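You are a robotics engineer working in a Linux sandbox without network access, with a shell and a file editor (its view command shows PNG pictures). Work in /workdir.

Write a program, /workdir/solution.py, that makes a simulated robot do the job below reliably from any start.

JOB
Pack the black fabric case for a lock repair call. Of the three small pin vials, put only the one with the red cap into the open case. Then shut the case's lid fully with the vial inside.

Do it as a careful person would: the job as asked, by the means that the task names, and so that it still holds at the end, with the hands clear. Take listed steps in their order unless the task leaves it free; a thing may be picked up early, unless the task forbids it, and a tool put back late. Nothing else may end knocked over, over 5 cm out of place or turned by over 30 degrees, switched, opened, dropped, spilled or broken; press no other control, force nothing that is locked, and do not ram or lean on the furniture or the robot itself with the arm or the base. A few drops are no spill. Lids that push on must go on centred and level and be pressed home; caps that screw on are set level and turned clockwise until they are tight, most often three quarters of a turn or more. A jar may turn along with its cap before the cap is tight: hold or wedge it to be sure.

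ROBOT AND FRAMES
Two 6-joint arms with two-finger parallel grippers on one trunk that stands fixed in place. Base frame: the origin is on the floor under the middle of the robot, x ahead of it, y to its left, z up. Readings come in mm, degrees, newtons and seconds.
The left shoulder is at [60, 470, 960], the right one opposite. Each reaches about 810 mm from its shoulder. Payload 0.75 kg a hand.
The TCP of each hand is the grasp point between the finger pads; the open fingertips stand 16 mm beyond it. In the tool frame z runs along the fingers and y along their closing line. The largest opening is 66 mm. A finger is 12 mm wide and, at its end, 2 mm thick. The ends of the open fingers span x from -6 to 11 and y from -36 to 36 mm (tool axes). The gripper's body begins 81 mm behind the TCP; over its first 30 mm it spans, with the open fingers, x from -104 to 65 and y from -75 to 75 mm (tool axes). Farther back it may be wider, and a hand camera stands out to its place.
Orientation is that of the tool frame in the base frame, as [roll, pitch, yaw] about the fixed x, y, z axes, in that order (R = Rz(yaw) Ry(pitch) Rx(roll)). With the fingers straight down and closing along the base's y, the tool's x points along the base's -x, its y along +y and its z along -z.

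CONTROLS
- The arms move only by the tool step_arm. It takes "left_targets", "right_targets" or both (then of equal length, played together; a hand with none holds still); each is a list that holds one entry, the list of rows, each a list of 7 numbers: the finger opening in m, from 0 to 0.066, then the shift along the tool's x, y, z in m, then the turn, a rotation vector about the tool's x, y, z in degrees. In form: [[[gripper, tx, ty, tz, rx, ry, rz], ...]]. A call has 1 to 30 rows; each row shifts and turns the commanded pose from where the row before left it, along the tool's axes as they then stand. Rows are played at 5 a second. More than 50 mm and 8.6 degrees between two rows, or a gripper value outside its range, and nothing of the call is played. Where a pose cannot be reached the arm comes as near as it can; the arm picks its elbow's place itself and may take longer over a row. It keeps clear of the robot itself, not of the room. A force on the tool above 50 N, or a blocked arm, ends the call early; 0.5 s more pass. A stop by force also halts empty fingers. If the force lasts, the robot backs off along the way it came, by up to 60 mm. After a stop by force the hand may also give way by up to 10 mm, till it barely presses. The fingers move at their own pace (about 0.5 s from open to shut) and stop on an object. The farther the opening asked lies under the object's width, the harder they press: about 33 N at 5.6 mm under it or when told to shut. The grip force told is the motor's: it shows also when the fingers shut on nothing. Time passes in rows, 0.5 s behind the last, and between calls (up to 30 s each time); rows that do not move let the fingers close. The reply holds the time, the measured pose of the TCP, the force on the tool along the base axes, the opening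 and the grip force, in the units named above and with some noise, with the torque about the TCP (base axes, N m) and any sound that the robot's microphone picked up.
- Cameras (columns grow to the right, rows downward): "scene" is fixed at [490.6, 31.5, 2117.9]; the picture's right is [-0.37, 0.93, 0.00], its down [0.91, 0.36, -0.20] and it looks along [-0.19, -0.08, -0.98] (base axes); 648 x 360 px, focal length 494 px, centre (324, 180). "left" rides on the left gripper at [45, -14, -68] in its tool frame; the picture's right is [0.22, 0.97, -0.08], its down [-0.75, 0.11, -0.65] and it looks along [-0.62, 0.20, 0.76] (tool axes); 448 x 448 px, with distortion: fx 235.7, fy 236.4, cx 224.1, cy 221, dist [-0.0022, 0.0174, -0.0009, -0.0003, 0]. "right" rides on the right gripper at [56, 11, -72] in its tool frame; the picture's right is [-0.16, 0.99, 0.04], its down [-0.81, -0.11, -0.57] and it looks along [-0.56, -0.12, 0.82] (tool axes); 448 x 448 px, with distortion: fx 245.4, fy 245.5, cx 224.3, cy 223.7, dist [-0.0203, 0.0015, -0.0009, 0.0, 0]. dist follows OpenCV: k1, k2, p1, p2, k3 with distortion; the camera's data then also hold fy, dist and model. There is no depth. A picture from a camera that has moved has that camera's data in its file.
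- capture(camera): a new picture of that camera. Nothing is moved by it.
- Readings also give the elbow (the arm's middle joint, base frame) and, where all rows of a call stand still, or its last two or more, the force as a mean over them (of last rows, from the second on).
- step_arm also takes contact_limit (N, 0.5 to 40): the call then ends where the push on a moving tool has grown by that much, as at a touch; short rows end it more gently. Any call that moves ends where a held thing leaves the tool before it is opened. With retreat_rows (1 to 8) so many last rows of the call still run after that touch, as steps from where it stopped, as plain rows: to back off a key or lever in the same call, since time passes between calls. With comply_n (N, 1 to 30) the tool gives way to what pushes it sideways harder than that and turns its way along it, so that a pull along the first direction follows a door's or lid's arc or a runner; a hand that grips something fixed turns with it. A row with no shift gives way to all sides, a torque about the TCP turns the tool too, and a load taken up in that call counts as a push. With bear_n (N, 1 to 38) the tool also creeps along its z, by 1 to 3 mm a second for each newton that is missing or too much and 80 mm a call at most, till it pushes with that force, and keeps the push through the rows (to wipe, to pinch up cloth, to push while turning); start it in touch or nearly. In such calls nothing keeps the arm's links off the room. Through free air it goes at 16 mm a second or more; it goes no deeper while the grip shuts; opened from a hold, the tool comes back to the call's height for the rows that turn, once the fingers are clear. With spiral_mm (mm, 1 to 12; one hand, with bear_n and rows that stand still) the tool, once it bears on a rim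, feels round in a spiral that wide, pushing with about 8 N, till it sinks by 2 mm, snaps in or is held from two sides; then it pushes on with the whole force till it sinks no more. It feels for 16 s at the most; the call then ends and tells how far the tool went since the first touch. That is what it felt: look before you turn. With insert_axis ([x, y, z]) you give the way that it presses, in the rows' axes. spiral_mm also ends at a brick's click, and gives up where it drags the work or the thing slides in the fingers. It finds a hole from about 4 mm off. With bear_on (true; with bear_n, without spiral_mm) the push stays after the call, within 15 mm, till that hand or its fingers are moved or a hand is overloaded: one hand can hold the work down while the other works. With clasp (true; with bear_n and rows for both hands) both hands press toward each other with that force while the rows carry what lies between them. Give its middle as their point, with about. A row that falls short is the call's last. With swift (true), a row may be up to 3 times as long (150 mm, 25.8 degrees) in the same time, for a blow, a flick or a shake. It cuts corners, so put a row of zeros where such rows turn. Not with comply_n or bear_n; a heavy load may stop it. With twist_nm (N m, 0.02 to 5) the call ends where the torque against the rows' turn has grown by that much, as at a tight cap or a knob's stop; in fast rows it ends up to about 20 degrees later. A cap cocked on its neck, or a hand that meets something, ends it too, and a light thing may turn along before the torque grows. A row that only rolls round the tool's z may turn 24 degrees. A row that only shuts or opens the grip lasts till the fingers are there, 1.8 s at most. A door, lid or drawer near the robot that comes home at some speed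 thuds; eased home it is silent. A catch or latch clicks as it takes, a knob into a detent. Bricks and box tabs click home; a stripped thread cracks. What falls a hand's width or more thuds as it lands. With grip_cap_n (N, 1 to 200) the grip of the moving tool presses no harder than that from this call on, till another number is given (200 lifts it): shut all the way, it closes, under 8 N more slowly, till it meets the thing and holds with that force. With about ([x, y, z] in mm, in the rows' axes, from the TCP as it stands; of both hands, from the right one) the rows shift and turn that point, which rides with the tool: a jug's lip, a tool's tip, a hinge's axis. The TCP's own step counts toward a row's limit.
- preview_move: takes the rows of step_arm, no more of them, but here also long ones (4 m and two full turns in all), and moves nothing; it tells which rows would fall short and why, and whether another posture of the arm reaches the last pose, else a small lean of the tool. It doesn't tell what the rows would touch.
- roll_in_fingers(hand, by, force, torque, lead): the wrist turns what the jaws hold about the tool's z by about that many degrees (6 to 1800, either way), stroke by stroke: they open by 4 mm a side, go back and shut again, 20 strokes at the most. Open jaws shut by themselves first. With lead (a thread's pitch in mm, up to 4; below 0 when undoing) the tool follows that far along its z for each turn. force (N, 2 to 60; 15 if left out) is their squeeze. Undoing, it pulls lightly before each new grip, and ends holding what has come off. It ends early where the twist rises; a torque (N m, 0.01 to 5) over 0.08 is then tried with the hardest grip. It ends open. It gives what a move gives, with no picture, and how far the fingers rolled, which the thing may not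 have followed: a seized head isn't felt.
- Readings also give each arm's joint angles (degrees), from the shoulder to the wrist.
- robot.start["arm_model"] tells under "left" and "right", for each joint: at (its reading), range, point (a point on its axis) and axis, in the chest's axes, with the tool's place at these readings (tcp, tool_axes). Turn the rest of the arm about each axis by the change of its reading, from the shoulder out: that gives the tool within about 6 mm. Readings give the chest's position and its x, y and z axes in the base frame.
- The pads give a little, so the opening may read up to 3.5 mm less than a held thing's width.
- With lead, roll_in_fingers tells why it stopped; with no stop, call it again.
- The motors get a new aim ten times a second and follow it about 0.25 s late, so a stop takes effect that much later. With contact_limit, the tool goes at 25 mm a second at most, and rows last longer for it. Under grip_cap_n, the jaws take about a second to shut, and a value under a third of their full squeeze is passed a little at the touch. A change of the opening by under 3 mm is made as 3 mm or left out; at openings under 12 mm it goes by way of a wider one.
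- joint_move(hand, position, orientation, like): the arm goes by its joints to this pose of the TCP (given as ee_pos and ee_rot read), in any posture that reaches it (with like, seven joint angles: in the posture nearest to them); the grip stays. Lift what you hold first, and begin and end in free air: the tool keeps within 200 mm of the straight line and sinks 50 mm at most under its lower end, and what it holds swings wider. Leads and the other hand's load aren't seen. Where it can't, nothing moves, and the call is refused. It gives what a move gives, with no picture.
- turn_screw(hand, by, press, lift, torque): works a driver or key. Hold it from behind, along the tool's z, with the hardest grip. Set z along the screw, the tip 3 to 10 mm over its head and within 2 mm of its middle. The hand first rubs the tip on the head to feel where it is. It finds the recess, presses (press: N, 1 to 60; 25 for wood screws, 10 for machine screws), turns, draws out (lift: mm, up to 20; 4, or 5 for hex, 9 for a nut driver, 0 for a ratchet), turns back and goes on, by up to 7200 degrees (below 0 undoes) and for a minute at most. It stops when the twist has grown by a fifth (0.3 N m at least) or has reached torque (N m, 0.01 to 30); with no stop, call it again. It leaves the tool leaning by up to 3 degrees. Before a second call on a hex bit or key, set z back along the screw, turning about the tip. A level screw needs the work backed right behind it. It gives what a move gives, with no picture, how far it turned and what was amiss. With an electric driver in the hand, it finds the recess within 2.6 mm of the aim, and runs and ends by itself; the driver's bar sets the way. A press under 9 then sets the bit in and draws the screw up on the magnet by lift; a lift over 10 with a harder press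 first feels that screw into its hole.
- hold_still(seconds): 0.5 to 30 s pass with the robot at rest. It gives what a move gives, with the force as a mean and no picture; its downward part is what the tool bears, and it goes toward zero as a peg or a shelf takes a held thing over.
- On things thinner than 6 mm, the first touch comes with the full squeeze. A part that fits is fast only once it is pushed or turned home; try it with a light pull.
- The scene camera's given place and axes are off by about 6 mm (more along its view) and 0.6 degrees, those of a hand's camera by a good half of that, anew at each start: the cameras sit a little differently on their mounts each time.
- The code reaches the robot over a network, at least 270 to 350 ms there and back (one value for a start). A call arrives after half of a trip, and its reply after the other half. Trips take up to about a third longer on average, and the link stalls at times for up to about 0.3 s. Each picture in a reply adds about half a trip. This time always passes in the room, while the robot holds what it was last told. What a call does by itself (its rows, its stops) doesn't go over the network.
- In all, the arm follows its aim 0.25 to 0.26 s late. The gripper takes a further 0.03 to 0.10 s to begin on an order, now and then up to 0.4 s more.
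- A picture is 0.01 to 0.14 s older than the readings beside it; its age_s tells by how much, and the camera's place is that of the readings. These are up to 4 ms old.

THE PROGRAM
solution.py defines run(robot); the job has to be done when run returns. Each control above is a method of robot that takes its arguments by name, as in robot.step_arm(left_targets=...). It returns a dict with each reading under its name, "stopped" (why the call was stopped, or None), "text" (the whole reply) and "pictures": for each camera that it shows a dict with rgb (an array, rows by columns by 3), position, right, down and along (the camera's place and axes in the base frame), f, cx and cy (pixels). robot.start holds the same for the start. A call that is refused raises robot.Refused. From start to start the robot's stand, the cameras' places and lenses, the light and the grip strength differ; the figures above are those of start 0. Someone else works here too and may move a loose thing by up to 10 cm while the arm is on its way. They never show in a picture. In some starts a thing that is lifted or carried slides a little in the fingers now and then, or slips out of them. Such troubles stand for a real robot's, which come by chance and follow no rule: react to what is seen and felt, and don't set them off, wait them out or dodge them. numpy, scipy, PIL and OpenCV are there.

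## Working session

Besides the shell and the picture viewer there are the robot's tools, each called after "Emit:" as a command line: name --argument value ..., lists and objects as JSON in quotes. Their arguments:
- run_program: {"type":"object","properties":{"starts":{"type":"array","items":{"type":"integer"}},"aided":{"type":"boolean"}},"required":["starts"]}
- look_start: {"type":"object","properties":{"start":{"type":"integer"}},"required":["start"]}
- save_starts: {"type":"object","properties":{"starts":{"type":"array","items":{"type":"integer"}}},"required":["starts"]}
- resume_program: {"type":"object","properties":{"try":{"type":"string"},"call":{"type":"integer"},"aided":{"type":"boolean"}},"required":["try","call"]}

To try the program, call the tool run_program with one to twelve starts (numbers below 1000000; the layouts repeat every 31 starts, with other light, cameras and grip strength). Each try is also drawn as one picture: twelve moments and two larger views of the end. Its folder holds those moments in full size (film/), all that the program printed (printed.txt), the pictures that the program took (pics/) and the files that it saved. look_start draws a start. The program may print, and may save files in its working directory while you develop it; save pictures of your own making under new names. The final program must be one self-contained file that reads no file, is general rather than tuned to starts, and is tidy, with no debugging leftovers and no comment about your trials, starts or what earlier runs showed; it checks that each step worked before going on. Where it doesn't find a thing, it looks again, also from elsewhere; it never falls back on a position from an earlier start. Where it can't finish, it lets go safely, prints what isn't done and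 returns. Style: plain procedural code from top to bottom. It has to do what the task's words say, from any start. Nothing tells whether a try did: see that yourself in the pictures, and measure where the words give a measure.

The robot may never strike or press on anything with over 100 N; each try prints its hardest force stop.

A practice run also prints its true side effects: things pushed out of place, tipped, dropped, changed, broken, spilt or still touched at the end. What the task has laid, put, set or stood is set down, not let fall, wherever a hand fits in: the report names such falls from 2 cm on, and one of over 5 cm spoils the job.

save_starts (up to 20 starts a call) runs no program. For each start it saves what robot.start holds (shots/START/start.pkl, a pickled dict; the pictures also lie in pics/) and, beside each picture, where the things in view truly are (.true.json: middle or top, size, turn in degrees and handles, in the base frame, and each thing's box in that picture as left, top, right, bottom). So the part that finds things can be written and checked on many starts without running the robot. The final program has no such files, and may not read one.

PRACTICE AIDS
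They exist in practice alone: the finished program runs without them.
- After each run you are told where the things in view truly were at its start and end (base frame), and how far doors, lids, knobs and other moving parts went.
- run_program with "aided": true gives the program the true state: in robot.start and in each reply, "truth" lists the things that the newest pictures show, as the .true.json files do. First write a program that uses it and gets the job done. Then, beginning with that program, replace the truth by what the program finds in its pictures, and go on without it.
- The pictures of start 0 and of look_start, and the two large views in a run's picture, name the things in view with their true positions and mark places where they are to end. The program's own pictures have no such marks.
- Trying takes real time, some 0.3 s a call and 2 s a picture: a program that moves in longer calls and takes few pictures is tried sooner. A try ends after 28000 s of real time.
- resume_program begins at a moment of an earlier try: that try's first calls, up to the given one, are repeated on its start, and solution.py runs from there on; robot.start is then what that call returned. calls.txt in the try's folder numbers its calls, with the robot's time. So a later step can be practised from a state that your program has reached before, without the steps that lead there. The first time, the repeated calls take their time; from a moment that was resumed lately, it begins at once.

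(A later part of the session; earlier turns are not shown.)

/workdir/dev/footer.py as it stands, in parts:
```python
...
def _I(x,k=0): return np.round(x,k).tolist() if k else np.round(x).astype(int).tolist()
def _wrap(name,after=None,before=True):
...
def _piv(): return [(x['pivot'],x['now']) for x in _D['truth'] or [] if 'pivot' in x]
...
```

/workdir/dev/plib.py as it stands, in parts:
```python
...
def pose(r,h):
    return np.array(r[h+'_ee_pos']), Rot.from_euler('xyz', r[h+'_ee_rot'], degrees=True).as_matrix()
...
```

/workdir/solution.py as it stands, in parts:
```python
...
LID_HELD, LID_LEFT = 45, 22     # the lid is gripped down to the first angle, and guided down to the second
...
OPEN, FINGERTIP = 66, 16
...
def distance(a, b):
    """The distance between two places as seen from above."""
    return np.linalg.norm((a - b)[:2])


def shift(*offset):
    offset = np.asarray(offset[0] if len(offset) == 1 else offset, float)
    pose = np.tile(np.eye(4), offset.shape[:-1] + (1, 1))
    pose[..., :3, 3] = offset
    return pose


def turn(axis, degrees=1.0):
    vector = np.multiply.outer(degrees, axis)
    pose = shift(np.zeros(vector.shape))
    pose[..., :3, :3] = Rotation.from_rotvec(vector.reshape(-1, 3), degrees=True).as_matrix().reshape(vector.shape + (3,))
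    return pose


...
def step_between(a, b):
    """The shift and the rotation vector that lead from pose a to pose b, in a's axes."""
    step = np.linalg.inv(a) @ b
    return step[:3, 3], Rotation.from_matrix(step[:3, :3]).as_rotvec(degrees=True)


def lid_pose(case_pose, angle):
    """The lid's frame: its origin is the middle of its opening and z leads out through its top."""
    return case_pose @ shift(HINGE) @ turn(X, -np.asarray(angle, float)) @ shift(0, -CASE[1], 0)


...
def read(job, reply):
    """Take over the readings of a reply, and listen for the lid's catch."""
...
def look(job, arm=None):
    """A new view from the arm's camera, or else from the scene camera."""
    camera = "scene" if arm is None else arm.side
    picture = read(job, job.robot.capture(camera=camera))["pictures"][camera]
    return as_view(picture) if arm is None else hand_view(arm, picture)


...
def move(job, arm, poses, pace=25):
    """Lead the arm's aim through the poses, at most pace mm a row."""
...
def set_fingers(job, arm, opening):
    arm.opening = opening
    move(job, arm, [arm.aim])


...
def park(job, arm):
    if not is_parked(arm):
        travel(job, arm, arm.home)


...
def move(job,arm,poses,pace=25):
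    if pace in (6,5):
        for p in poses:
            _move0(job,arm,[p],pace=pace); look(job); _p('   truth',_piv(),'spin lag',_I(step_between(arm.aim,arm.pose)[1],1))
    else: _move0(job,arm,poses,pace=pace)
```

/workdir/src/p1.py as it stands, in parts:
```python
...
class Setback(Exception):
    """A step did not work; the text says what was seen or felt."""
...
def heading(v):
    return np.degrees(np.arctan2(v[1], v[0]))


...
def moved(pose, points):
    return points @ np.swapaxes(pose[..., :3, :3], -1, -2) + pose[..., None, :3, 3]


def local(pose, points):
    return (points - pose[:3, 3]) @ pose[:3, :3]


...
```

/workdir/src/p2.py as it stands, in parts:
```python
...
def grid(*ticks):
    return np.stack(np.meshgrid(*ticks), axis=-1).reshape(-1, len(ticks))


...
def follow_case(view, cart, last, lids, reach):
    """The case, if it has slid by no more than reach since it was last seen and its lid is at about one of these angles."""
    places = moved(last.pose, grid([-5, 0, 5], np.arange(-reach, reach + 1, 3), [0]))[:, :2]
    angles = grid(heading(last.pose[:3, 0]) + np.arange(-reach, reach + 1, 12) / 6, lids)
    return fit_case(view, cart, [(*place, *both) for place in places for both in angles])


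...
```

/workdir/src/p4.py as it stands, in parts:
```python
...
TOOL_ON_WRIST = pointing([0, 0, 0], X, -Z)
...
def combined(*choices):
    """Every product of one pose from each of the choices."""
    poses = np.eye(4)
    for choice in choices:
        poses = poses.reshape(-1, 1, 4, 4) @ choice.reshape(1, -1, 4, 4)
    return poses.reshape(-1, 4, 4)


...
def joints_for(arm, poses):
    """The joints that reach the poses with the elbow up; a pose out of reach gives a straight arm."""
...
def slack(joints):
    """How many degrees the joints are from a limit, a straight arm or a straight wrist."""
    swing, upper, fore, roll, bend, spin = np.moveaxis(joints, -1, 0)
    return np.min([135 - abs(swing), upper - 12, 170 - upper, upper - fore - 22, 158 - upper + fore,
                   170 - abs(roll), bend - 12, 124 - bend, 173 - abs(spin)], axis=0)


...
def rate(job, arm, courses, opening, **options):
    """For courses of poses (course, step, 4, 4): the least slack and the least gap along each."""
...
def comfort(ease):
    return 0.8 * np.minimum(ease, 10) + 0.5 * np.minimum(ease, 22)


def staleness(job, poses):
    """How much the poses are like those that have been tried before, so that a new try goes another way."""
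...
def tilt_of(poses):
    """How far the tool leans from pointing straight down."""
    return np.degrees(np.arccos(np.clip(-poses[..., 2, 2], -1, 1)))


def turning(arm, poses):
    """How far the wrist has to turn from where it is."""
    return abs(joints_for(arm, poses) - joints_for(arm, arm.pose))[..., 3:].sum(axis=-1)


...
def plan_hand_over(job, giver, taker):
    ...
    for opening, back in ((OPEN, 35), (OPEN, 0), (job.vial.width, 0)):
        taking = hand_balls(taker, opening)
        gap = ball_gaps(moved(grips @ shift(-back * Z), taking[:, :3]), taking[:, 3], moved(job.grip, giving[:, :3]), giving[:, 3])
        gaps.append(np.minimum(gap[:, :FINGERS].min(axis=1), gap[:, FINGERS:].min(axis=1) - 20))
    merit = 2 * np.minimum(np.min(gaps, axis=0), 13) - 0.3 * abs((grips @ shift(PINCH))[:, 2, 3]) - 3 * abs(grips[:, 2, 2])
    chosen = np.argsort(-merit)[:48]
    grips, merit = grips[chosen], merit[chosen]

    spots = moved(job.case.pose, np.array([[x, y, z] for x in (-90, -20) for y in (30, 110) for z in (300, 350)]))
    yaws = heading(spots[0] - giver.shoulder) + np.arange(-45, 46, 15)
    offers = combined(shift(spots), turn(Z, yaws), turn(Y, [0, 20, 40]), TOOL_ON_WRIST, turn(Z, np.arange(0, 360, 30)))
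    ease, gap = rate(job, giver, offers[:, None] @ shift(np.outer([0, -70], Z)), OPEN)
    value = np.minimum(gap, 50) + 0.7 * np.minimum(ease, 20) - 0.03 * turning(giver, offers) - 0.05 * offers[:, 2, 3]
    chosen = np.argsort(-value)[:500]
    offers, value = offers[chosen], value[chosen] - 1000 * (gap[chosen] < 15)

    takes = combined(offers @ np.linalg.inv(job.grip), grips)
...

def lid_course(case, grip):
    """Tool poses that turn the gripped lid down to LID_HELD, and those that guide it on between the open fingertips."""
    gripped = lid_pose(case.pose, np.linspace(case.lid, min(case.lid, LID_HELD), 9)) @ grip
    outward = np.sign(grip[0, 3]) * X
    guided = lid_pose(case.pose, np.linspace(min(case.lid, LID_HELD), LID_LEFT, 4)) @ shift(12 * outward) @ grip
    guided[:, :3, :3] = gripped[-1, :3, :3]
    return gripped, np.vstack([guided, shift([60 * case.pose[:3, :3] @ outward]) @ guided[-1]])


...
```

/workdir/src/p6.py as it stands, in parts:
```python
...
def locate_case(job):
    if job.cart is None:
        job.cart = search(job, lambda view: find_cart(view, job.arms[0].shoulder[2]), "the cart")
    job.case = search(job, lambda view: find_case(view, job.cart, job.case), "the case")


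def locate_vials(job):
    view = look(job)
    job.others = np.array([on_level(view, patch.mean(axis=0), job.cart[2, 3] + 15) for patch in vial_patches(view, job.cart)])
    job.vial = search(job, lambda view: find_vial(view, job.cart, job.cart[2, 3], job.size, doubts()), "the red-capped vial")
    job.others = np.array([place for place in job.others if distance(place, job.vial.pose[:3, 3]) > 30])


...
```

```bash
cd /workdir && cat src/p6.py; cat build.sh; cat dev/footer.py
```

```text
# ---------------------------------------------------------------- the job

def set_up(robot):
    chest = pointing(robot.start["chest position"], *np.array(robot.start["chest axes"], float)[[2, 0]])
    job = SimpleNamespace(robot=robot, arms=[], holder=None, clicked=False, cart=None, case=None, vial=None, others=[], tried=[],
                          size=SimpleNamespace(width=VIAL_WIDTH, length=VIAL_LENGTH))
    for side in SIDES:
        model = robot.start["arm_model"][side]
        shoulder, elbow, wrist, tool = moved(chest, np.array([model["point"][k] for k in (1, 3, 5)] + [model["tcp"]]))
        upper, fore, hand = np.linalg.norm([elbow - shoulder, wrist - elbow, tool - wrist], axis=1)
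        job.arms.append(SimpleNamespace(side=side, shoulder=shoulder, upper=upper, fore=fore, hand=hand, opening=OPEN,
                                        finger_slopes=[], camera_offset=np.zeros(3)))
    read(job, robot.start)
    for arm in job.arms:
        arm.home = arm.aim = arm.pose
        arm.camera = np.linalg.inv(arm.pose) @ as_view(robot.start["pictures"][arm.side]).pose
        hand_view(arm, robot.start["pictures"][arm.side])
    return job


def search(job, find, name):
    """What find makes of the scene camera's view, or else of the views of the hands, held high."""
    for _ in range(2):
        found = find(look(job))
        if found is not None:
            return found
    for arm in job.arms:
        if arm is job.holder:
            continue
        for inward, ahead in ((-15, 0), (25, 0), (60, 0), (60, 120), (25, 120)):
            swung = shift(arm.shoulder) @ turn(Z, -inward * np.sign(arm.shoulder[1])) @ shift(-arm.shoulder)
            travel(job, arm, swung @ shift(ahead, 0, 150) @ arm.home @ turn(Y, 25))
            found = find(look(job, arm))
            if found is not None:
                break
        park(job, arm)
        if found is not None:
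            return found
    raise Setback(f"no camera shows {name}")


def locate_case(job):
    if job.cart is None:
        job.cart = search(job, lambda view: find_cart(view, job.arms[0].shoulder[2]), "the cart")
    job.case = search(job, lambda view: find_case(view, job.cart, job.case), "the case")


def locate_vials(job):
    view = look(job)
    job.others = np.array([on_level(view, patch.mean(axis=0), job.cart[2, 3] + 15) for patch in vial_patches(view, job.cart)])
    job.vial = search(job, lambda view: find_vial(view, job.cart, job.cart[2, 3], job.size, doubts()), "the red-capped vial")
    job.others = np.array([place for place in job.others if distance(place, job.vial.pose[:3, 3]) > 30])


def vial_is_in_case(job):
    return outside(local(job.case.pose, job.vial.pose[:3, 3]), CASE, CORNER) < -WALL


def check_case_unmoved(job):
    case = find_case(look(job), job.cart, job.case)
    if case is not None and distance(case.pose[:3, 3], job.case.pose[:3, 3]) > 15:
        job.case.pose = case.pose
        raise Setback("the case is no longer where it was")


def sight_vial(job, arm, level, doubt, near=None):
    vial = find_vial(look(job, arm), job.cart, level, job.size, doubt, is_standing(job.vial))
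    if vial is None:
        raise Setback("the hand's camera doesn't show the vial")
    if near is not None and not lies_like(vial, near, 20):
        raise Setback("the vial is no longer where it was")
    return vial


def lies_like(vial, other, within):
    return distance(vial.pose[:3, 3], other.pose[:3, 3]) < within and vial.pose[:3, 2] @ other.pose[:3, 2] > 0.9


def close_on_vial(job, arm, vial, grip):
    set_fingers(job, arm, 0)
    if abs(arm.width - (vial.length if is_by_ends(grip) else BODY_WIDTH * vial.width)) > 8:
        raise Setback(f"the {arm.side} hand missed the vial")
    job.holder, job.grip = arm, grip


def reach_for_vial(job, level):
    """Bring a hand over the vial; gives the plan and the vial as that hand sees it."""
    for _ in range(3):
        plan = plan_pick(job)
        park(job, other_arm(job, plan.arm))
        set_fingers(job, plan.arm, OPEN)
        travel(job, plan.arm, plan.start)
        vial = sight_vial(job, plan.arm, level, doubts())
        if lies_like(vial, job.vial, 40):
            return plan, vial
        job.vial = vial
    raise Setback("the vial is no longer where it was")


def feel_level(job, arm, vial):
    """Lower the open fingers beside the vial; gives the height of what they come to rest on."""
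    bottom = vial.pose[2, 3] - (vial.length if is_standing(vial) else vial.width) / 2
    bear_down(job, arm, 3, bottom + FINGERTIP - 25)
    level = moved(arm.pose, np.array([[x, 0, FINGERTIP] for x in TIP_EDGES]))[:, 2].min() - 1
    if level > bottom + 18:
        raise Setback("a finger came down on something above the mat")
    return level


def pick(job):
    level = job.cart[2, 3] + FLOOR * vial_is_in_case(job)
    plan, vial = reach_for_vial(job, level)
    arm, to_grasp = plan.arm, shift(-job.vial.pose[:3, 3]) @ plan.pose
    settle(job, arm, shift(vial.pose[:3, 3]) @ to_grasp @ shift(-38 * Z), within=4)
    vial = sight_vial(job, arm, level, doubts(), near=vial)
    for tries_left in (2, 1, 0):
        settle(job, arm, shift(vial.pose[:3, 3] + (10 + 5 * tries_left) * Z) @ to_grasp, within=3 + tries_left)
        level = feel_level(job, arm, vial)
        vial = sight_vial(job, arm, level, doubts(level=1.5), near=vial)
        if not tries_left or is_standing(vial) or distance(vial.pose[:3, 3] + to_grasp[:3, 3], arm.pose[:3, 3]) < 4.5:
            break
        move(job, arm, [shift(20 * Z) @ arm.aim])
    if is_standing(vial):
        for _ in range(2):
            settle(job, arm, shift(vial.pose[:3, 3] + 1.5 * Z) @ to_grasp, within=3)
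            vial = sight_vial(job, arm, level, doubts(level=1.5), near=vial)
    close_on_vial(job, arm, vial, plan.grip)
    job.vial = job.size = vial
    move(job, arm, [shift(15 * Z) @ arm.aim, shift((plan.start - plan.pose)[:3, 3]) @ arm.aim], pace=12)


def sight_held_vial(job, taker, guess):
    vial = find_held_vial(look(job, taker), guess)
    if vial is None:
        raise Setback("the other hand's camera doesn't show the vial")
    return vial


def hand_over(job):
    """Pass the vial to the other hand, where the raised lid keeps the first out of the tray."""
    giver = job.holder
    taker = other_arm(job, giver)
    plan = plan_hand_over(job, giver, taker)
    travel(job, giver, plan.offer)
    vial = SimpleNamespace(pose=giver.pose @ np.linalg.inv(job.grip), width=job.vial.width, length=job.vial.length)
    set_fingers(job, taker, OPEN)
    travel(job, taker, vial.pose @ plan.grip @ shift(-85 * Z))
    for back in (50, 20, 0, 0):
        seen = sight_held_vial(job, taker, vial)
        vial.pose = shift((seen.pose - vial.pose)[:3, 3]) @ vial.pose
        settle(job, taker, vial.pose @ plan.grip @ shift(-back * Z), within=3)
    close_on_vial(job, taker, vial, plan.grip)
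    set_fingers(job, giver, OPEN)
    move(job, giver, [giver.aim @ shift(-70 * Z)], pace=12)
    park(job, giver)


def set_down(job, plan):
    arm = job.holder
    job.tried.append(plan.pose)
    travel(job, arm, shift(75 * Z) @ plan.pose)
    check_case_unmoved(job)
    settle(job, arm, shift(50 * Z) @ plan.pose, within=8)
    bear_down(job, arm, 3, plan.pose[2, 3] - 50)
    move(job, arm, [shift(5 * Z) @ arm.aim])
    job.holder = None
    set_fingers(job, arm, min(arm.width + 16, OPEN))
    move(job, arm, [shift(75 * Z) @ arm.aim], pace=12)
    park(job, arm)


def pack_vial(job):
    if job.holder is None:
        locate_case(job)
        locate_vials(job)
        if vial_is_in_case(job):
            return
        pick(job)
    plan = plan_set_down(job, job.holder, tray_spots(job))
    if plan is None or plan.gap < 25:
        hand_over(job)
        plan = plan_set_down(job, job.holder, tray_spots(job))
    if plan is None:
        raise Setback("the hand cannot get into the case")
    set_down(job, plan)
    locate_case(job)
    locate_vials(job)
    if not vial_is_in_case(job):
        raise Setback("the vial is not in the case")


def sight_lid(job, arm, guess):
    lid = find_lid(look(job, arm), guess)
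    if lid is None:
        raise Setback("the hand's camera doesn't show the lid")
    return lid


def swing_lid(job):
    """Grip the lid by one end, so that the light case cannot slide away, and ease it down."""
    plan = plan_lid_grip(job)
    arm, lid = plan.arm, lid_pose(job.case.pose, job.case.lid)
    expected = lid @ plan.grip
    set_fingers(job, arm, OPEN)
    travel(job, arm, plan.start)
    check_case_unmoved(job)
    for back in (55, 45):
        lid = sight_lid(job, arm, lid)
        settle(job, arm, lid @ plan.grip @ shift(-back * Z), within=3)
    settle(job, arm, lid @ plan.grip, within=4)
    set_fingers(job, arm, 0)
    if abs(arm.width - LID) > 8:
        raise Setback("the fingers missed the lid")
    offset, twist = shift((arm.aim - expected)[:3, 3]), turn(step_between(expected, arm.aim)[1])
    gripped, guided = (offset @ poses @ twist for poses in lid_course(job.case, plan.grip))
    job.clicked = False
    job.case.lid = LID_LEFT
    move(job, arm, gripped[1:], pace=6)
    set_fingers(job, arm, OPEN)
    move(job, arm, guided, pace=5)
    park(job, arm)


def press_lid(job):
    plan = plan_press(job)
    arm = plan.arm
    set_fingers(job, arm, 0)
    travel(job, arm, shift(70 * Z) @ plan.pose)
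    check_case_unmoved(job)
    settle(job, arm, shift(50 * Z) @ plan.pose, within=8)
    for force in (4, 15, 26, 38):
        bear_down(job, arm, force, job.cart[2, 3] + HINGE[2] + LID - 25)
        if job.clicked:
            break
    move(job, arm, [shift(70 * Z) @ arm.aim], pace=12)
    job.case.lid = 0
    park(job, arm)


def shut_lid(job):
    locate_case(job)
    if job.case.lid > 35:
        swing_lid(job)
        locate_case(job)
    if job.case.lid > 35:
        raise Setback("the lid still stands open")
    if not job.clicked:
        press_lid(job)
    if not job.clicked:
        raise Setback("the lid's catch has not clicked")


def put_back(job):
    """Rest a vial that cannot be packed on a free part of the mat."""
    if job.holder is not None:
        spots = moved(job.cart, grid([-130, -60, 10], np.arange(-240, 241, 60), [0]))
        plan = plan_set_down(job, job.holder, spots[outside(local(job.case.pose, spots), CASE) > 40])
        if plan is None:
            raise Setback("there is no free place for the vial")
        set_down(job, plan)


def persist(job, step, tries):
    """Run the step until it works, drawing the hands back after each setback; tells whether it did."""
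    for _ in range(tries):
        try:
            step(job)
            return True
        except (Setback, job.robot.Refused) as trouble:
            print(f"Setback: {trouble}.")
        for arm in sorted(job.arms, key=lambda arm: arm is job.holder):
            try:
                draw_back(job, arm)
            except (Setback, job.robot.Refused) as trouble:
                print(f"Setback while drawing back: {trouble}.")
    return False


def run(robot):
    job = set_up(robot)
    if not persist(job, pack_vial, 8):
        persist(job, put_back, 3)
        print("Not done: the red-capped vial is not in the case, and the lid is still open.")
    elif not persist(job, shut_lid, 5):
        print("Not done: the red-capped vial is in the case, but the lid has not clicked shut.")
    else:
        print("Done: the red-capped vial is in the case, and the lid has clicked shut.")
#!/bin/bash
cd /workdir
cat src/p[1-9].py > solution.py
[ "$1" = dev ] && cat dev/footer.py >> solution.py
python3 -c "import ast;ast.parse(open('solution.py').read())"


# ---- development logging
import pickle as _pk, traceback as _tb
_L=[]; _D={'depth':0,'truth':None,'n':0,'t':0}
def _p(*a): _L.append('%3d %5.1f '%(_D['n'],_D['t'])+'  '*_D['depth']+' '.join(str(x) for x in a))
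def _I(x,k=0): return np.round(x,k).tolist() if k else np.round(x).astype(int).tolist()
def _wrap(name,after=None,before=True):
    if name not in globals(): return
    f=globals()[name]
    def g(*a,**k):
        if before: _p('>',name,*[x.side for x in a if hasattr(x,'side')])
        _D['depth']+=1
        try: r=f(*a,**k)
        except Setback as e:
            if not hasattr(e,'seen'): e.seen=1; _p('SETBACK',e)
            raise
        finally: _D['depth']-=1
        if after:
            try: _p(' ',name,after(r,*a,**k))
            except Exception as e: _p('logfail',name,repr(e))
        return r
    globals()[name]=g
def _tv(v):
    t=[x for x in _D['truth'] or [] if x['name']=='pin vial']
    if not t: return ''
    x=min(t,key=lambda x:np.linalg.norm(x['centre']-v.pose[:3,3]))
    return f"true {x['centre']} {x['size'][1:]} tilt {x['tilt']}"
def _sv(v,job,arm,*a,**k):
    return f"{_I(v.pose[:3,3])} in tool {_I(local(arm.pose,v.pose[:3,3]),1)} axis {_I(v.pose[:3,2]@arm.pose[:3,:3],2)} size {v.width:.1f} {v.length:.1f} misfit {v.misfit:.1f} {list(getattr(v,'parts',''))} cam {_I(arm.camera_offset,1)} {_tv(v)}"
def _piv(): return [(x['pivot'],x['now']) for x in _D['truth'] or [] if 'pivot' in x]
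def _case(job):
    c=job.case
    return 'no case' if c is None else f"case {_I(c.pose[:3,3])} {np.degrees(np.arctan2(c.pose[1,0],c.pose[0,0])):.0f} lid {c.lid:.0f} fit {_I(find_case.last[1],2)} "+str([(x['pivot'],x['now']) for x in _D['truth'] or [] if 'pivot' in x])
_wrap('move',lambda r,job,arm,*a,**k:f"{arm.side[0]} {_I(arm.pose[:3,3],1)} lag {_I((arm.pose-arm.aim)[:3,3])} w {arm.width} F{_I(_D.get(arm.side,0))} {_D.pop('heard','')}",False)
_wrap('bear_down',lambda r,job,arm,f,low:f"{arm.side[0]} {f}N {_I(arm.pose[:3,3],1)} tilt {tilt_of(arm.pose):.0f} low {low:.0f} w {arm.width} F{_I(_D.get(arm.side,0))} {_D.pop('heard','')}",False)
_wrap('settle',lambda r,job,arm,goal,**k:f"err {_I((arm.pose-goal)[:3,3],1)}",False)
for _n in ('sight_vial','sight_held_vial'): _wrap(_n,_sv,False)
_wrap('locate_vials',lambda r,job:f"vial {_I(job.vial.pose[:3,3])} {_I(job.vial.pose[:3,2],2)} {_tv(job.vial)} others {_I(job.others)}",False)
for _n in ('locate_case','check_case_unmoved'): _wrap(_n,lambda r,job:_case(job),False)
for _n in ('plan_pick','plan_set_down','plan_hand_over','plan_lid_grip','plan_press'):
    _wrap(_n,lambda r,*a,**k:None if r is None else {k:(v.side if hasattr(v,'side') else _I(v[:3,3]) if np.ndim(v)==2 else round(float(v),1)) for k,v in vars(r).items() if np.ndim(v) in (0,2)},False)
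for _n in ('pick','hand_over','set_down','park','swing_lid','press_lid','draw_back','put_back','shut_lid','pack_vial'): _wrap(_n)
_wrap('sight_lid',lambda r,job,arm,*a,**k:f"fit {find_lid.last[0]:.2f} {_I(find_lid.last[1],1)} cam {_I(arm.camera_offset,1)} {_piv()}",False)
class _R:
    def __init__(s,r): s.r=r; s.start=r.start; s.Refused=r.Refused
    def __getattr__(s,n):
        def call(**k):
            x=getattr(s.r,n)(**k); _D['n']+=1; _D['t']=x.get('time_s',_D['t'])
            for h in SIDES: _D[h]=x.get(h+'_wrist_force',_D.get(h,0))
            if x.get('truth'): _D['truth']=x['truth']
            h=[l for l in x['text'].split('\n') if not l.startswith(('left_','right_','left joints','right joints','chest','time'))]
            if h and n!='capture': _D['heard']=_D.get('heard','')+' | '.join(h)[:200]
            return x
        return call
_run=run
def run(robot):
    try: _run(_R(robot))
    except Exception as e:
        _p(_tb.format_exc()); print('EXC',repr(e))
    open('dbg.txt','w').write('\n'.join(_L)+'\n')
```

```bash
cd /workdir && cat dev/lidmode.py; echo -----; cat dev/dropmode.py; echo -----; cat dev/t_plan.py; echo -----; cat dev/t_low.py; echo ----; cat dev/stat.py; cat dev/show.sh; ls runs | tail -20
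```

```text
# ---- lid only, with truth along the way
def pack_vial(job):
    locate_case(job); locate_vials(job)
_move0=move
def move(job,arm,poses,pace=25):
    if pace in (6,5):
        for p in poses:
            _move0(job,arm,[p],pace=pace); look(job); _p('   truth',_piv(),'spin lag',_I(step_between(arm.aim,arm.pose)[1],1))
    else: _move0(job,arm,poses,pace=pace)
-----

# ---- drop experiment
def run(robot):
    r=_R(robot)
    try:
        job=set_up(r); locate_case(job); locate_vials(job); pick(job); hand_over(job)
        arm=job.holder; k=int(job.case.pose[0,3])%2
        now=(arm.pose@np.linalg.inv(job.grip))[:3,3]
        goal=moved(job.case.pose,np.array([[-20,0,280.]]))[0]
        move(job,arm,[shift(goal-now)@arm.aim]); job.holder=None; set_fingers(job,arm,OPEN); r.hold_still(seconds=2); park(job,arm)
        locate_case(job); locate_vials(job); print('landed',_I(local(job.case.pose,job.vial.pose[:3,3])),_I(job.vial.pose[:3,2],1),'repick',k)
        if k:
            pick(job); set_down(job,plan_set_down(job,job.holder,tray_spots(job)))
        persist(job,shut_lid,3)
    except Exception as e:
        _p(_tb.format_exc()); print('EXC',repr(e))
    open('dbg.txt','w').write('\n'.join(_L)+'\n')
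-----
import sys,time,pickle; sys.path.insert(0,'/workdir/dev')
import util as U
exec(''.join(open(f'/workdir/src/p{i}.py').read() for i in (1,2,3,4,5,6)))
class R:
    def capture(s,camera): return s.start
def mk(s):
    r=R(); r.start=pickle.load(open(f'/workdir/shots/{s}/start.pkl','rb')); job=set_up(r); locate_case(job); locate_vials(job); return job
def I(x): return np.round(x).astype(int).tolist()
def go(job,arm,goal):
    t=time.time(); w=way_to(job,arm,goal); g=clearance(job,arm,joints_for(arm,w),arm.opening); arm.pose=goal
    return f'[{g[0]:.0f} {g.min():.0f} {g[-1]:.0f} L{np.linalg.norm(np.diff(w[:,:3,3],axis=0),axis=1).sum():.0f} {time.time()-t:.1f}s]'
if __name__=='__main__':
  for s in map(int,sys.argv[1:]) if sys.argv[1:] else range(31):
    job=mk(s); p=plan_pick(job); arm=p.arm; ends=abs(p.grip[2,1])>.9
    out=f'{s} {arm.side} ends={int(ends)} tilt {tilt_of(p.start):.0f} gap {p.gap:.0f} ease {p.ease:.0f} q{I(joints_for(arm,p.start))} '+go(job,arm,p.start)
    job.holder=arm; job.grip=p.grip; arm.width=job.vial.length if ends else 21; arm.opening=arm.width
    t=time.time(); d=plan_set_down(job,arm,tray_spots(job)); out+=f' direct {None if d is None else round(d.gap)} {time.time()-t:.1f}s'
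    if d is None or d.gap<25:
        tk=other_arm(job,arm); t=time.time(); h=plan_hand_over(job,arm,tk); take=h.offer@np.linalg.inv(job.grip)@h.grip
        out+=f'\n   over {I(local(job.case.pose,h.offer[:3,3]))} merit {h.merit:.0f} gap {h.gap:.0f} V{np.degrees(np.arccos(np.clip(h.offer[:3,2]@take[:3,2],-1,1))):.0f} {I(joints_for(arm,h.offer))} {I(joints_for(tk,take))} {time.time()-t:.1f}s '+go(job,arm,h.offer)+go(job,tk,take@shift(-75*Z))
        tk.pose=take; arm.pose=h.offer@shift(-70*Z); job.holder=tk; job.grip=h.grip; tk.width=tk.opening=20; out+=go(job,arm,arm.home); arm=tk
        d=plan_set_down(job,arm,tray_spots(job))
    out+=f'\n   down {I(local(job.case.pose,d.pose[:3,3]))} tilt {tilt_of(d.pose):.0f} gap {d.gap:.0f} {I(joints_for(arm,d.pose))} '+go(job,arm,shift(75*Z)@d.pose)
    print(out,flush=True)
-----
exec(open('/workdir/dev/t_plan.py').read().split("if __name__")[0])
for s in (0,2,3,4,6,8,11,12,13,14,16,20):
    job=mk(s); giver=job.arms[0]; out=f'{s:2d} {I(job.case.pose[:2,3])} '
    for x,y in ((-90,0),(-60,0),(-60,30),(-30,0),(-30,30),(0,30)):
        best=None
        for z in range(70,331,20):
            spots=moved(job.case.pose,np.array([[x,y,z]]))
            yaws=heading(spots[0]-giver.shoulder)+np.arange(-45,76,10)
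            offers=combined(shift(spots),turn(Z,yaws),turn(Y,np.arange(0,71,10)),TOOL_ON_WRIST,turn(Z,np.arange(0,360,30)))
            ease,gap=rate(job,giver,offers[:,None]@shift(np.outer([0,-70],Z)),OPEN)
            ok=(ease>6)&(gap>30)
            if ok.any(): k=np.where(ok,gap,0).argmax(); best=f'{z}/t{tilt_of(offers[k]):.0f}/n{ok.sum()}'; break
        out+=f'{str(best):14s}'
    print(out,flush=True)
----
import sys,glob,re,ast,numpy as np
for d in sorted(glob.glob(f'/workdir/runs/{sys.argv[1]}_start*'),key=lambda d:int(d.split('start')[1])):
    L=open(d+'/dbg.txt').read().split('\n')
    cs=[(ast.literal_eval(re.search(r'case (\[.*?\])',l).group(1)),int(re.search(r'\] (-?\d+) lid',l).group(1))) for l in L if 'locate_case case' in l]
    mv=np.subtract(cs[-1][0],cs[-2][0])[:2]; mv0=np.subtract(cs[-2][0],cs[0][0])[:2]
    g=[re.search(r"'arm': '(\w)",l).group(1) for l in L if 'plan_lid_grip' in l or 'plan_pick' in l]
    gaps=[re.search(r"'gap': ([-\d.]+)",l).group(1) for l in L if 'plan_set_down' in l and 'gap' in l]
    print(d.split('start')[1],''.join(g),'gaps',gaps,'pre',mv0,'lid',mv,cs[-1][1]-cs[-2][1],'HO',sum('> hand_over' in l for l in L),'bear',sum('bear_down' in l for l in L),'press',sum('> press_lid' in l for l in L),'thud',sum('thud' in l for l in L),[l.split('SETBACK')[1][:40] for l in L if 'SETBACK' in l])
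#!/bin/bash
# short view of a dbg file
grep -v "Trace\|File\|\^\^" /workdir/runs/$1/dbg.txt | grep -v "  move \| > park" | sed 's/  */ /g; s/, /,/g' | cut -c1-${2:-190}
014_start11
014_start12
014_start13
014_start16
014_start2
014_start4
014_start5
014_start51
014_start6
014_start8
014_start82
014_start9
015_start4
015_start5
015_start8
015_start9
016_start12
016_start2
016_start33
016_start6
```

```bash
cd /workdir && python3 - <<'EOF'
import re
p=open('src/p6.py').read()
old=p[p.index("    offset, twist = shift((arm.aim - expected)"):p.index("def press_lid")]
new='''    offset, twist = shift((arm.aim - expected)[:3, 3]), turn(step_between(expected, arm.aim)[1])
    gripped, guided = (offset @ poses @ twist for poses in lid_course(job.case, plan.grip))
    place, angles = job.case.pose[:3, 3], held_angles(job.case)
    job.clicked, job.case.lid = False, LID_LEFT
    for k in (2, 4, 6, 8):
        move(job, arm, gripped[k - 1:k + 1], pace=6)
        correction = undo_drag(job, place, angles[k])
        gripped, guided = correction @ gripped, correction @ guided
    move(job, arm, gripped[-1:], pace=6)
    set_fingers(job, arm, OPEN)
    move(job, arm, guided, pace=5)
    park(job, arm)


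'''
p=p.replace(old,new)
p=p.replace('''def swing_lid(job):''','''def undo_drag(job, place, angle):
    """The shift of the hand on the lid that brings the case back toward its place, if it has been dragged."""
    case = follow_case(look(job), job.cart, job.case, angle + np.array([-3, 0, 3]), 18)
    drag = distance(case.pose[:3, 3], place)
    if case.fit < 0.25:
        return np.eye(4)
    job.case.pose = case.pose
    return shift((place - case.pose[:3, 3]) * np.clip(drag - 6, 0, 20) / max(drag, 1))


def swing_lid(job):''')
open('src/p6.py','w').write(p)
p=open('src/p4.py').read()
p=p.replace('''


def lid_course(case, grip):
    """Tool poses that turn the gripped lid down to LID_HELD, and those that guide it on between the open fingertips."""
    gripped = lid_pose(case.pose, np.linspace(case.lid, min(case.lid, LID_HELD), 9)) @ grip
''','''

def held_angles(case):
    return np.linspace(case.lid, min(case.lid, LID_HELD), 9)


def lid_course(case, grip):
    """Tool poses that turn the gripped lid down to LID_HELD, and those that guide it on between the open fingertips."""
    gripped = lid_pose(case.pose, held_angles(case)) @ grip
''')
open('src/p4.py','w').write(p)
EOF
grep -n "held_angles" -B3 -A3 src/p4.py | head -40
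cat > dev/lidmode.py <<'EOF'

# ---- lid only, with truth along the way
def pack_vial(job):
    locate_case(job); locate_vials(job)
EOF
cat >> dev/footer.py <<'EOF'
_wrap('undo_drag',lambda r,job,place,angle:f"at {angle:.0f} drift {_I((job.case.pose[:3,3]-place)[:2],1)} corr {_I(r[:2,3],1)} {_piv()}",False)
EOF
./build.sh dev && cat dev/lidmode.py >> solution.py
```

```text
268-    return SimpleNamespace(offer=offers[offer], grip=grips[grip], merit=merit[grip], gap=gap[k], ease=ease[k])
269-
270-
271:def held_angles(case):
272-    return np.linspace(case.lid, min(case.lid, LID_HELD), 9)
273-
274-
275-def lid_course(case, grip):
276-    """Tool poses that turn the gripped lid down to LID_HELD, and those that guide it on between the open fingertips."""
277:    gripped = lid_pose(case.pose, held_angles(case)) @ grip
278-    outward = np.sign(grip[0, 3]) * X
279-    guided = lid_pose(case.pose, np.linspace(min(case.lid, LID_HELD), LID_LEFT, 4)) @ shift(12 * outward) @ grip
280-    guided[:, :3, :3] = gripped[-1, :3, :3]
```

Emit:
run_program --starts '[2,12,20,51,82]' --aided true

```text
start 2: the program ran to its end; ended at 59 s after 29 calls; force stops 0; side effects: none; picture: runs/017_start2/film.png
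truly, at the start (base frame, mm): pin vial middle [546.0, 243.0, 966.0], turned -3.0 degrees; programmer case top [580.0, -51.0, 967.0], turned -3.0 degrees; programmer case lid middle [588.0, 92.0, 1089.0], turned to 101.6 degrees (shut 0.0, open 110.0); pin vial middle [611.0, 329.0, 966.0], turned -3.0 degrees
truly, at the end (base frame, mm): pin vial middle [546.0, 243.0, 966.0], turned -3.0 degrees; programmer case lid middle [576.0, -65.0, 1023.0], turned to -0.0 degrees (shut 0.0, open 110.0); pin vial middle [611.0, 329.0, 966.0], turned -3.0 degrees
truly, parts that move: programmer case lid turns from 0 (shut) to 110 (open) degrees: 101.6 at the start, -0 to 101.6 on the way, -0 at the end; top tool cabinet drawer slides from 0 (shut) to 375 (open) mm: 0 at the start, 0 to 0 on the way, 0 at the end; second tool cabinet drawer slides from 0 (shut) to 375 (open) mm: 0 at the start, 0 to 0 on the way, 0 at the end; third tool cabinet drawer slides from 0 (shut) to 375 (open) mm: 0 at the start, 0 to 0 on the way, 0 at the end
Done: the red-capped vial is in the case, and the lid has clicked shut.

start 12: the program ran to its end; ended at 62 s after 29 calls; force stops 0; side effects: none; picture: runs/017_start12/film.png
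truly, at the start (base frame, mm): pin vial middle [476.0, 260.0, 972.0], turned 1.0 degrees; programmer case top [529.0, -31.0, 972.0], turned 1.0 degrees; programmer case lid middle [528.0, 124.0, 1086.0], turned to 110.0 degrees (shut 0.0, open 110.0); pin vial middle [536.0, 351.0, 972.0], turned 1.0 degrees; pin vial middle [596.0, 261.0, 972.0], turned 1.0 degrees
truly, at the end (base frame, mm): pin vial middle [476.0, 260.0, 972.0], turned 1.0 degrees; programmer case lid middle [527.0, -41.0, 1028.0], turned to -0.0 degrees (shut 0.0, open 110.0); pin vial middle [536.0, 351.0, 972.0], turned 1.0 degrees; pin vial middle [596.0, 261.0, 972.0], turned 1.0 degrees
truly, parts that move: programmer case lid turns from 0 (shut) to 110 (open) degrees: 110 at the start, -0 to 110 on the way, -0 at the end; top tool cabinet drawer slides from 0 (shut) to 375 (open) mm: 0 at the start, 0 to 0 on the way, 0 at the end; second tool cabinet drawer slides from 0 (shut) to 375 (open) mm: 0 at the start, 0 to 0 on the way, 0 at the end; third tool cabinet drawer slides from 0 (shut) to 375 (open) mm: 0 at the start, 0 to 0 on the way, 0 at the end
Done: the red-capped vial is in the case, and the lid has clicked shut.

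start 20: the program ran to its end; ended at 63 s after 31 calls; force stops 0; side effects: none; picture: runs/017_start20/film.png
truly, at the start (base frame, mm): pin vial middle [634.0, 207.0, 976.0], turned -38.0 degrees; programmer case top [493.0, -53.0, 978.0], turned -38.0 degrees; programmer case lid middle [589.0, 69.0, 1092.0], turned to 110.0 degrees (shut 0.0, open 110.0)
truly, at the end (base frame, mm): pin vial middle [634.0, 207.0, 976.0], turned -38.0 degrees; programmer case lid middle [488.0, -59.0, 1034.0], turned to -0.0 degrees (shut 0.0, open 110.0)
truly, parts that move: programmer case lid turns from 0 (shut) to 110 (open) degrees: 110 at the start, -0 to 110 on the way, -0 at the end; top tool cabinet drawer slides from 0 (shut) to 375 (open) mm: 0 at the start, 0 to 0 on the way, 0 at the end; second tool cabinet drawer slides from 0 (shut) to 375 (open) mm: 0 at the start, 0 to 0 on the way, 0 at the end
Done: the red-capped vial is in the case, and the lid has clicked shut.

start 51: the program ran to its end; ended at 62 s after 31 calls; force stops 0; side effects: none; picture: runs/017_start51/film.png
truly, at the start (base frame, mm): pin vial middle [634.0, 207.0, 976.0], turned -38.0 degrees; programmer case top [493.0, -53.0, 978.0], turned -38.0 degrees; programmer case lid middle [589.0, 69.0, 1092.0], turned to 110.0 degrees (shut 0.0, open 110.0)
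truly, at the end (base frame, mm): pin vial middle [634.0, 207.0, 976.0], turned -38.0 degrees; programmer case lid middle [486.0, -63.0, 1034.0], turned to -0.0 degrees (shut 0.0, open 110.0)
truly, parts that move: programmer case lid turns from 0 (shut) to 110 (open) degrees: 110 at the start, -0 to 110 on the way, -0 at the end; top tool cabinet drawer slides from 0 (shut) to 375 (open) mm: 0 at the start, 0 to 0 on the way, 0 at the end; second tool cabinet drawer slides from 0 (shut) to 375 (open) mm: 0 at the start, 0 to 0 on the way, 0 at the end
Done: the red-capped vial is in the case, and the lid has clicked shut.

start 82: the program ran to its end; ended at 63 s after 30 calls; force stops 0; side effects: none; picture: runs/017_start82/film.png
truly, at the start (base frame, mm): pin vial middle [634.0, 207.0, 976.0], turned -38.0 degrees; programmer case top [493.0, -53.0, 978.0], turned -38.0 degrees; programmer case lid middle [589.0, 69.0, 1092.0], turned to 110.0 degrees (shut 0.0, open 110.0)
truly, at the end (base frame, mm): pin vial middle [634.0, 207.0, 976.0], turned -38.0 degrees; programmer case lid middle [483.0, -65.0, 1034.0], turned to -0.0 degrees (shut 0.0, open 110.0)
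truly, parts that move: programmer case lid turns from 0 (shut) to 110 (open) degrees: 110 at the start, -0 to 110 on the way, -0 at the end; top tool cabinet drawer slides from 0 (shut) to 375 (open) mm: 0 at the start, 0 to 0 on the way, 0 at the end; second tool cabinet drawer slides from 0 (shut) to 375 (open) mm: 0 at the start, 0 to 0 on the way, 0 at the end
Done: the red-capped vial is in the case, and the lid has clicked shut.
```

```bash
cd /workdir && for s in 2 12 20 51 82; do echo == $s; grep "undo_drag\|locate_case\|SETB" runs/017_start$s/dbg.txt | sed 's/  */ /g' | cut -c1-170; done
```

```text
== 2
 2 0.0 locate_case case [567, -53, 947] -4 lid 102 fit [1.34] [([585.0, 47.0, 997.0], 101.6)]
 5 0.0 locate_case case [567, -53, 947] -3 lid 102 fit [1.36, 1.36] [([585.0, 47.0, 997.0], 101.6)]
 17 27.7 undo_drag at 87 drift [2.3, -8.8] corr [-0.8, 3.0] [([588.0, 38.0, 997.0], 87.9)]
 19 31.6 undo_drag at 73 drift [-1.4, -11.3] corr [0.7, 5.4] [([588.0, 35.0, 997.0], 74.7)]
 21 35.2 undo_drag at 59 drift [-1.8, -14.8] corr [1.1, 8.8] [([592.0, 31.0, 997.0], 61.5)]
 23 38.8 undo_drag at 45 drift [-2.4, -13.8] corr [1.4, 7.9] [([597.0, 30.0, 998.0], 48.0)]
 29 58.6 locate_case case [563, -67, 947] -14 lid 2 fit [0.36, 0.76, 1.02] [([598.0, 31.0, 997.0], -0.0)]
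== 12
 2 0.0 locate_case case [517, -26, 951] -0 lid 111 fit [1.26] [([528.0, 67.0, 1003.0], 110.0)]
 5 0.0 locate_case case [517, -26, 951] -0 lid 111 fit [1.27, 1.27] [([528.0, 67.0, 1003.0], 110.0)]
 17 29.0 undo_drag at 94 drift [0.2, -6.5] corr [-0.0, 0.5] [([530.0, 61.0, 1003.0], 94.4)]
 19 33.3 undo_drag at 78 drift [-0.4, -10.2] corr [0.2, 4.2] [([532.0, 57.0, 1003.0], 78.2)]
 21 37.3 undo_drag at 61 drift [0.5, -11.0] corr [-0.2, 5.0] [([533.0, 56.0, 1003.0], 62.3)]
 23 41.4 undo_drag at 45 drift [0.2, -10.0] corr [-0.1, 4.0] [([536.0, 57.0, 1003.0], 46.2)]
 29 61.1 locate_case case [518, -36, 951] -6 lid 1 fit [0.46, 1.03, 1.23] [([536.0, 57.0, 1003.0], -0.0)]
== 20
 2 0.0 locate_case case [490, -65, 977] -39 lid 111 fit [1.1] [([554.0, 24.0, 1009.0], 110.0)]
 5 0.0 locate_case case [490, -65, 977] -39 lid 111 fit [1.08, 1.08] [([554.0, 24.0, 1009.0], 110.0)]
 19 30.5 undo_drag at 94 drift [-7.0, -9.5] corr [3.4, 4.7] [([550.0, 12.0, 1009.0], 94.7)]
 21 34.5 undo_drag at 78 drift [-15.9, -12.9] corr [11.3, 9.1] [([542.0, 7.0, 1015.0], 80.5)]
 23 38.3 undo_drag at 61 drift [-9.7, -11.1] corr [5.7, 6.5] [([549.0, 8.0, 1012.0], 63.2)]
 25 42.2 undo_drag at 45 drift [-10.6, -20.0] corr [7.8, 14.7] [([553.0, 7.0, 1013.0], 48.0)]
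 31 62.2 locate_case case [478, -74, 977] -47 lid 12 fit [0.54, 0.89, 1.01] [([559.0, 9.0, 1009.0], -0.0)]
== 51
 2 0.0 locate_case case [490, -68, 972] -39 lid 111 fit [1.11] [([554.0, 24.0, 1009.0], 110.0)]
 5 0.0 locate_case case [490, -68, 972] -39 lid 111 fit [1.1, 1.1] [([554.0, 24.0, 1009.0], 110.0)]
 19 30.2 undo_drag at 94 drift [-3.2, -8.9] corr [1.2, 3.2] [([551.0, 13.0, 1009.0], 93.3)]
 21 34.1 undo_drag at 78 drift [-14.6, -13.8] corr [10.3, 9.7] [([541.0, 6.0, 1016.0], 79.4)]
 23 37.9 undo_drag at 61 drift [-8.1, -10.7] corr [4.5, 5.9] [([548.0, 9.0, 1013.0], 62.4)]
 25 41.9 undo_drag at 45 drift [-5.4, -11.0] corr [2.8, 5.6] [([550.0, 9.0, 1014.0], 46.9)]
 31 61.5 locate_case case [482, -76, 972] -43 lid 5 fit [0.65, 0.91, 1.11] [([552.0, 10.0, 1009.0], -0.0)]
== 82
 2 0.0 locate_case case [493, -30, 964] -38 lid 110 fit [1.18] [([554.0, 24.0, 1009.0], 110.0)]
 5 0.0 locate_case case [493, -30, 964] -38 lid 110 fit [1.15, 1.15] [([554.0, 24.0, 1009.0], 110.0)]
 18 30.1 undo_drag at 94 drift [-3.9, -5.1] corr [0.2, 0.3] [([552.0, 16.0, 1011.0], 93.0)]
 20 34.1 undo_drag at 77 drift [-11.9, -12.3] corr [7.7, 8.0] [([544.0, 10.0, 1012.0], 77.3)]
 22 38.0 undo_drag at 61 drift [-10.2, -13.1] corr [6.5, 8.4] [([546.0, 8.0, 1010.0], 61.6)]
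 24 42.0 undo_drag at 45 drift [-7.5, -12.2] corr [4.4, 7.1] [([548.0, 6.0, 1011.0], 46.8)]
 30 61.9 locate_case case [485, -41, 964] -42 lid 12 fit [0.48, 0.85, 0.96] [([549.0, 8.0, 1009.0], -0.0)]
```

```bash
cd /workdir && cp src/p4.py /tmp/p4_old.py && python3 - <<'EOF'
p=open('src/p4.py').read()
old=p[p.index("    spots = moved(job.case.pose, np.array([[x, y, z] for x in (-90, -20)"):p.index("def held_angles")]
new='''    spots = moved(job.case.pose, grid([-90, -60, -30], [-10, 20], np.arange(120, 341, 40)))
    yaws = heading(spots[0] - giver.shoulder) + np.arange(-45, 76, 15)
    offers = combined(shift(spots), turn(Z, yaws), turn(Y, [0, 20, 40, 60]), TOOL_ON_WRIST, turn(Z, np.arange(0, 360, 30)))
    ease, gap = rate(job, giver, offers[:, None] @ shift(np.outer([0, -70], Z)), OPEN)
    places = local(job.case.pose, offers[:, :3, 3])
    value = np.minimum(gap, 60) + comfort(ease) - 0.03 * turning(giver, offers) - places @ [-0.1, 0, 0.1]
    chosen = np.argsort(-value)[:800]
    offers, value = offers[chosen], value[chosen] - 1000 * (gap[chosen] < 15)

    takes = combined(offers @ np.linalg.inv(job.grip), grips)
    worth = (np.add.outer(value, merit).ravel() + 0.7 * np.minimum(slack(joints_for(taker, takes)), 20) - 0.03 * turning(taker, takes)
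             - np.maximum(tilt_of(takes) - 75, 0))
    chosen = np.argsort(-worth)[:1500]
    ease, gap = rate(job, taker, takes[chosen, None] @ shift(np.outer([0, -35, -75], Z)), OPEN, partner=False)
    k = (worth[chosen] + np.minimum(gap, 60) + comfort(ease) - staleness(job, takes[chosen])).argmax()
    offer, grip = divmod(chosen[k], len(grips))
    if gap[k] < 15 or value[offer] < -500:
        raise Setback("the hands cannot meet above the case")
    job.tried.append(takes[chosen[k]])
    return SimpleNamespace(offer=offers[offer], grip=grips[grip], merit=merit[grip], gap=gap[k], ease=ease[k])


'''
p=p.replace(old,new)
open('src/p4.py','w').write(p)
EOF
nproc; (for r in "0 1 2 3 4 5 6 7" "8 9 10 11 12 13 14 15" "16 17 18 19 20 21 22 23" "24 25 26 27 28 29 30"; do python3 dev/t_plan.py $r > /tmp/plan_${r%% *}.txt 2>&1 & done; wait); cat /tmp/plan_0.txt /tmp/plan_8.txt /tmp/plan_16.txt /tmp/plan_24.txt | grep -v "^[0-9]" | grep over | sed 's/, /,/g'
```

```text
2
   over [-90,-10,200] merit 26 gap 155 V120 [-77,43,0,91,41,-61] [29,76,12,39,88,-29] 0.5s [35 35 55 L691 0.8s][182 68 68 L279 0.9s][47 47 182 L663 0.8s]
   over [-90,-10,160] merit 25 gap 61 V113 [-67,35,-5,93,60,-36] [25,40,-4,83,82,-81] 0.4s [49 49 60 L719 0.8s][200 61 61 L402 0.8s][47 47 200 L562 0.7s]
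   over [-90,-10,200] merit 18 gap 119 V107 [-75,37,2,89,60,-87] [23,69,-5,73,69,-4] 0.7s [45 45 61 L670 0.8s][191 64 64 L313 1.0s][73 59 191 L634 0.9s]
   over [-90,-10,200] merit 26 gap 147 V120 [-75,49,10,53,50,-27] [28,66,8,58,92,-26] 0.6s [45 45 60 L668 1.0s][174 68 68 L316 0.9s][47 47 174 L620 0.9s]
   over [-90,-10,240] merit 25 gap 151 V118 [-70,45,8,81,42,-49] [27,64,18,52,82,-33] 0.3s [59 55 62 L653 0.8s][171 61 61 L339 1.0s][47 47 171 L591 0.9s]
   over [-90,-10,200] merit 25 gap 147 V104 [-71,38,3,87,41,-56] [28,78,5,42,63,-42] 0.4s [38 38 61 L652 0.9s][186 55 55 L293 0.6s][46 46 186 L646 0.5s]
   over [-30,-10,160] merit 26 gap 91 V105 [-74,48,2,69,74,-22] [35,49,2,68,81,-55] 1.1s [36 36 71 L734 0.9s][177 55 58 L411 0.8s][46 46 172 L604 0.8s]
   over [-90,-10,200] merit 24 gap 131 V118 [-69,51,7,56,48,-31] [28,61,1,69,77,-36] 0.6s [39 39 66 L675 0.5s][184 61 61 L351 0.7s][47 47 184 L577 0.6s]
   over [-90,-10,240] merit 25 gap 160 V104 [-73,45,4,85,41,-53] [32,80,12,37,65,-32] 0.4s [37 37 70 L634 0.7s][190 55 55 L308 0.7s][46 46 190 L614 0.7s]
   over [-30,-10,160] merit 26 gap 66 V105 [-66,48,0,66,57,-17] [30,45,2,68,77,126] 0.8s [40 40 64 L788 0.8s][190 58 58 L415 0.6s][46 46 190 L584 0.4s]
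   over [-60,-10,160] merit 25 gap 120 V110 [-78,48,-1,67,59,-49] [34,62,2,50,89,-34] 0.9s [37 37 71 L755 1.0s][193 67 67 L342 0.8s][47 47 193 L644 0.9s]
   over [-60,-10,160] merit 25 gap 106 V104 [-62,53,-5,64,40,-43] [31,50,3,57,70,-36] 0.8s [37 37 67 L684 0.9s][196 55 55 L407 0.9s][46 46 196 L567 0.9s]
   over [-90,-10,160] merit 23 gap 90 V118 [-66,47,3,59,46,-35] [26,51,0,70,81,-39] 0.5s [47 47 64 L701 0.8s][179 61 61 L371 1.0s][47 47 179 L580 0.9s]
   over [-90,-10,200] merit 25 gap 140 V113 [-66,38,-1,91,41,-61] [25,56,9,52,78,-44] 0.4s [60 51 53 L704 0.8s][203 61 61 L350 0.9s][47 47 203 L617 1.1s]
   over [-90,-10,200] merit 18 gap 119 V107 [-72,41,0,90,60,-89] [25,60,0,72,72,1] 0.3s [36 36 62 L667 0.4s][183 64 64 L354 0.4s][73 59 183 L607 0.5s]
   over [-30,-10,160] merit 24 gap 123 V105 [-75,41,5,63,58,-41] [31,61,5,46,90,-34] 0.7s [40 40 68 L675 0.8s][191 58 58 L330 0.7s][46 46 191 L651 0.9s]
   over [-90,-10,200] merit 25 gap 150 V105 [-74,49,8,55,49,-29] [33,68,12,43,86,-20] 0.6s [35 35 63 L689 0.8s][182 58 58 L328 0.8s][46 46 182 L608 0.9s]
   over [-60,-10,160] merit 25 gap 81 V104 [-69,56,7,42,69,-30] [36,49,-1,72,79,-31] 1.2s [36 36 76 L655 0.9s][183 55 55 L421 0.9s][46 46 176 L543 0.9s]
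   over [-60,-10,120] merit 25 gap 63 V104 [-53,54,3,-1,43,1] [32,50,1,55,74,-1] 0.8s [49 49 62 L786 0.9s][125 55 55 L404 0.9s][46 46 169 L483 0.9s]
   over [-90,-10,120] merit 26 gap 57 V105 [-69,47,5,35,57,-18] [30,56,-9,62,83,-32] 0.8s [38 38 58 L746 0.7s][189 58 58 L352 0.7s][46 46 189 L623 0.9s]
   over [-30,-10,160] merit 25 gap 90 V118 [-71,48,2,65,58,-44] [28,52,-1,70,86,-41] 1.0s [43 43 70 L731 0.9s][178 61 61 L368 0.9s][47 47 178 L611 0.9s]
   over [-90,-10,160] merit 26 gap 109 V120 [-76,49,-2,62,44,-41] [28,70,-5,58,84,-36] 0.3s [38 38 64 L708 0.4s][192 68 68 L299 0.4s][47 47 192 L638 0.7s]
   over [-90,-10,200] merit 19 gap 133 V122 [-72,34,8,80,41,-77] [16,73,2,65,80,0] 0.3s [58 41 49 L606 0.6s][171 70 70 L269 0.6s][66 55 171 L651 0.6s]
   over [-30,-10,160] merit 24 gap 81 V104 [-66,54,7,41,67,-27] [34,46,0,71,79,-30] 1.2s [36 36 66 L679 0.7s][189 55 55 L423 0.6s][46 46 182 L537 0.8s]
   over [-60,-10,200] merit 26 gap 149 V105 [-73,50,7,53,46,-27] [33,70,11,42,84,-18] 0.8s [38 38 60 L681 0.9s][181 58 58 L322 1.1s][47 47 181 L613 0.8s]
   over [-30,-10,160] merit 24 gap 105 V104 [-69,52,-1,66,57,-47] [33,52,6,58,78,-38] 0.9s [39 39 71 L718 0.9s][177 55 55 L401 0.9s][46 46 174 L592 0.9s]
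   over [-90,20,240] merit 25 gap 139 V109 [-70,42,4,86,39,-54] [28,75,9,45,68,-38] 0.3s [39 39 60 L673 0.9s][205 58 58 L306 0.9s][47 47 205 L594 1.0s]
   over [-30,-10,160] merit 26 gap 85 V105 [-73,48,0,69,74,-24] [34,46,3,68,83,-54] 1.0s [37 37 71 L733 0.9s][185 58 58 L421 0.9s][46 46 179 L577 1.0s]
```

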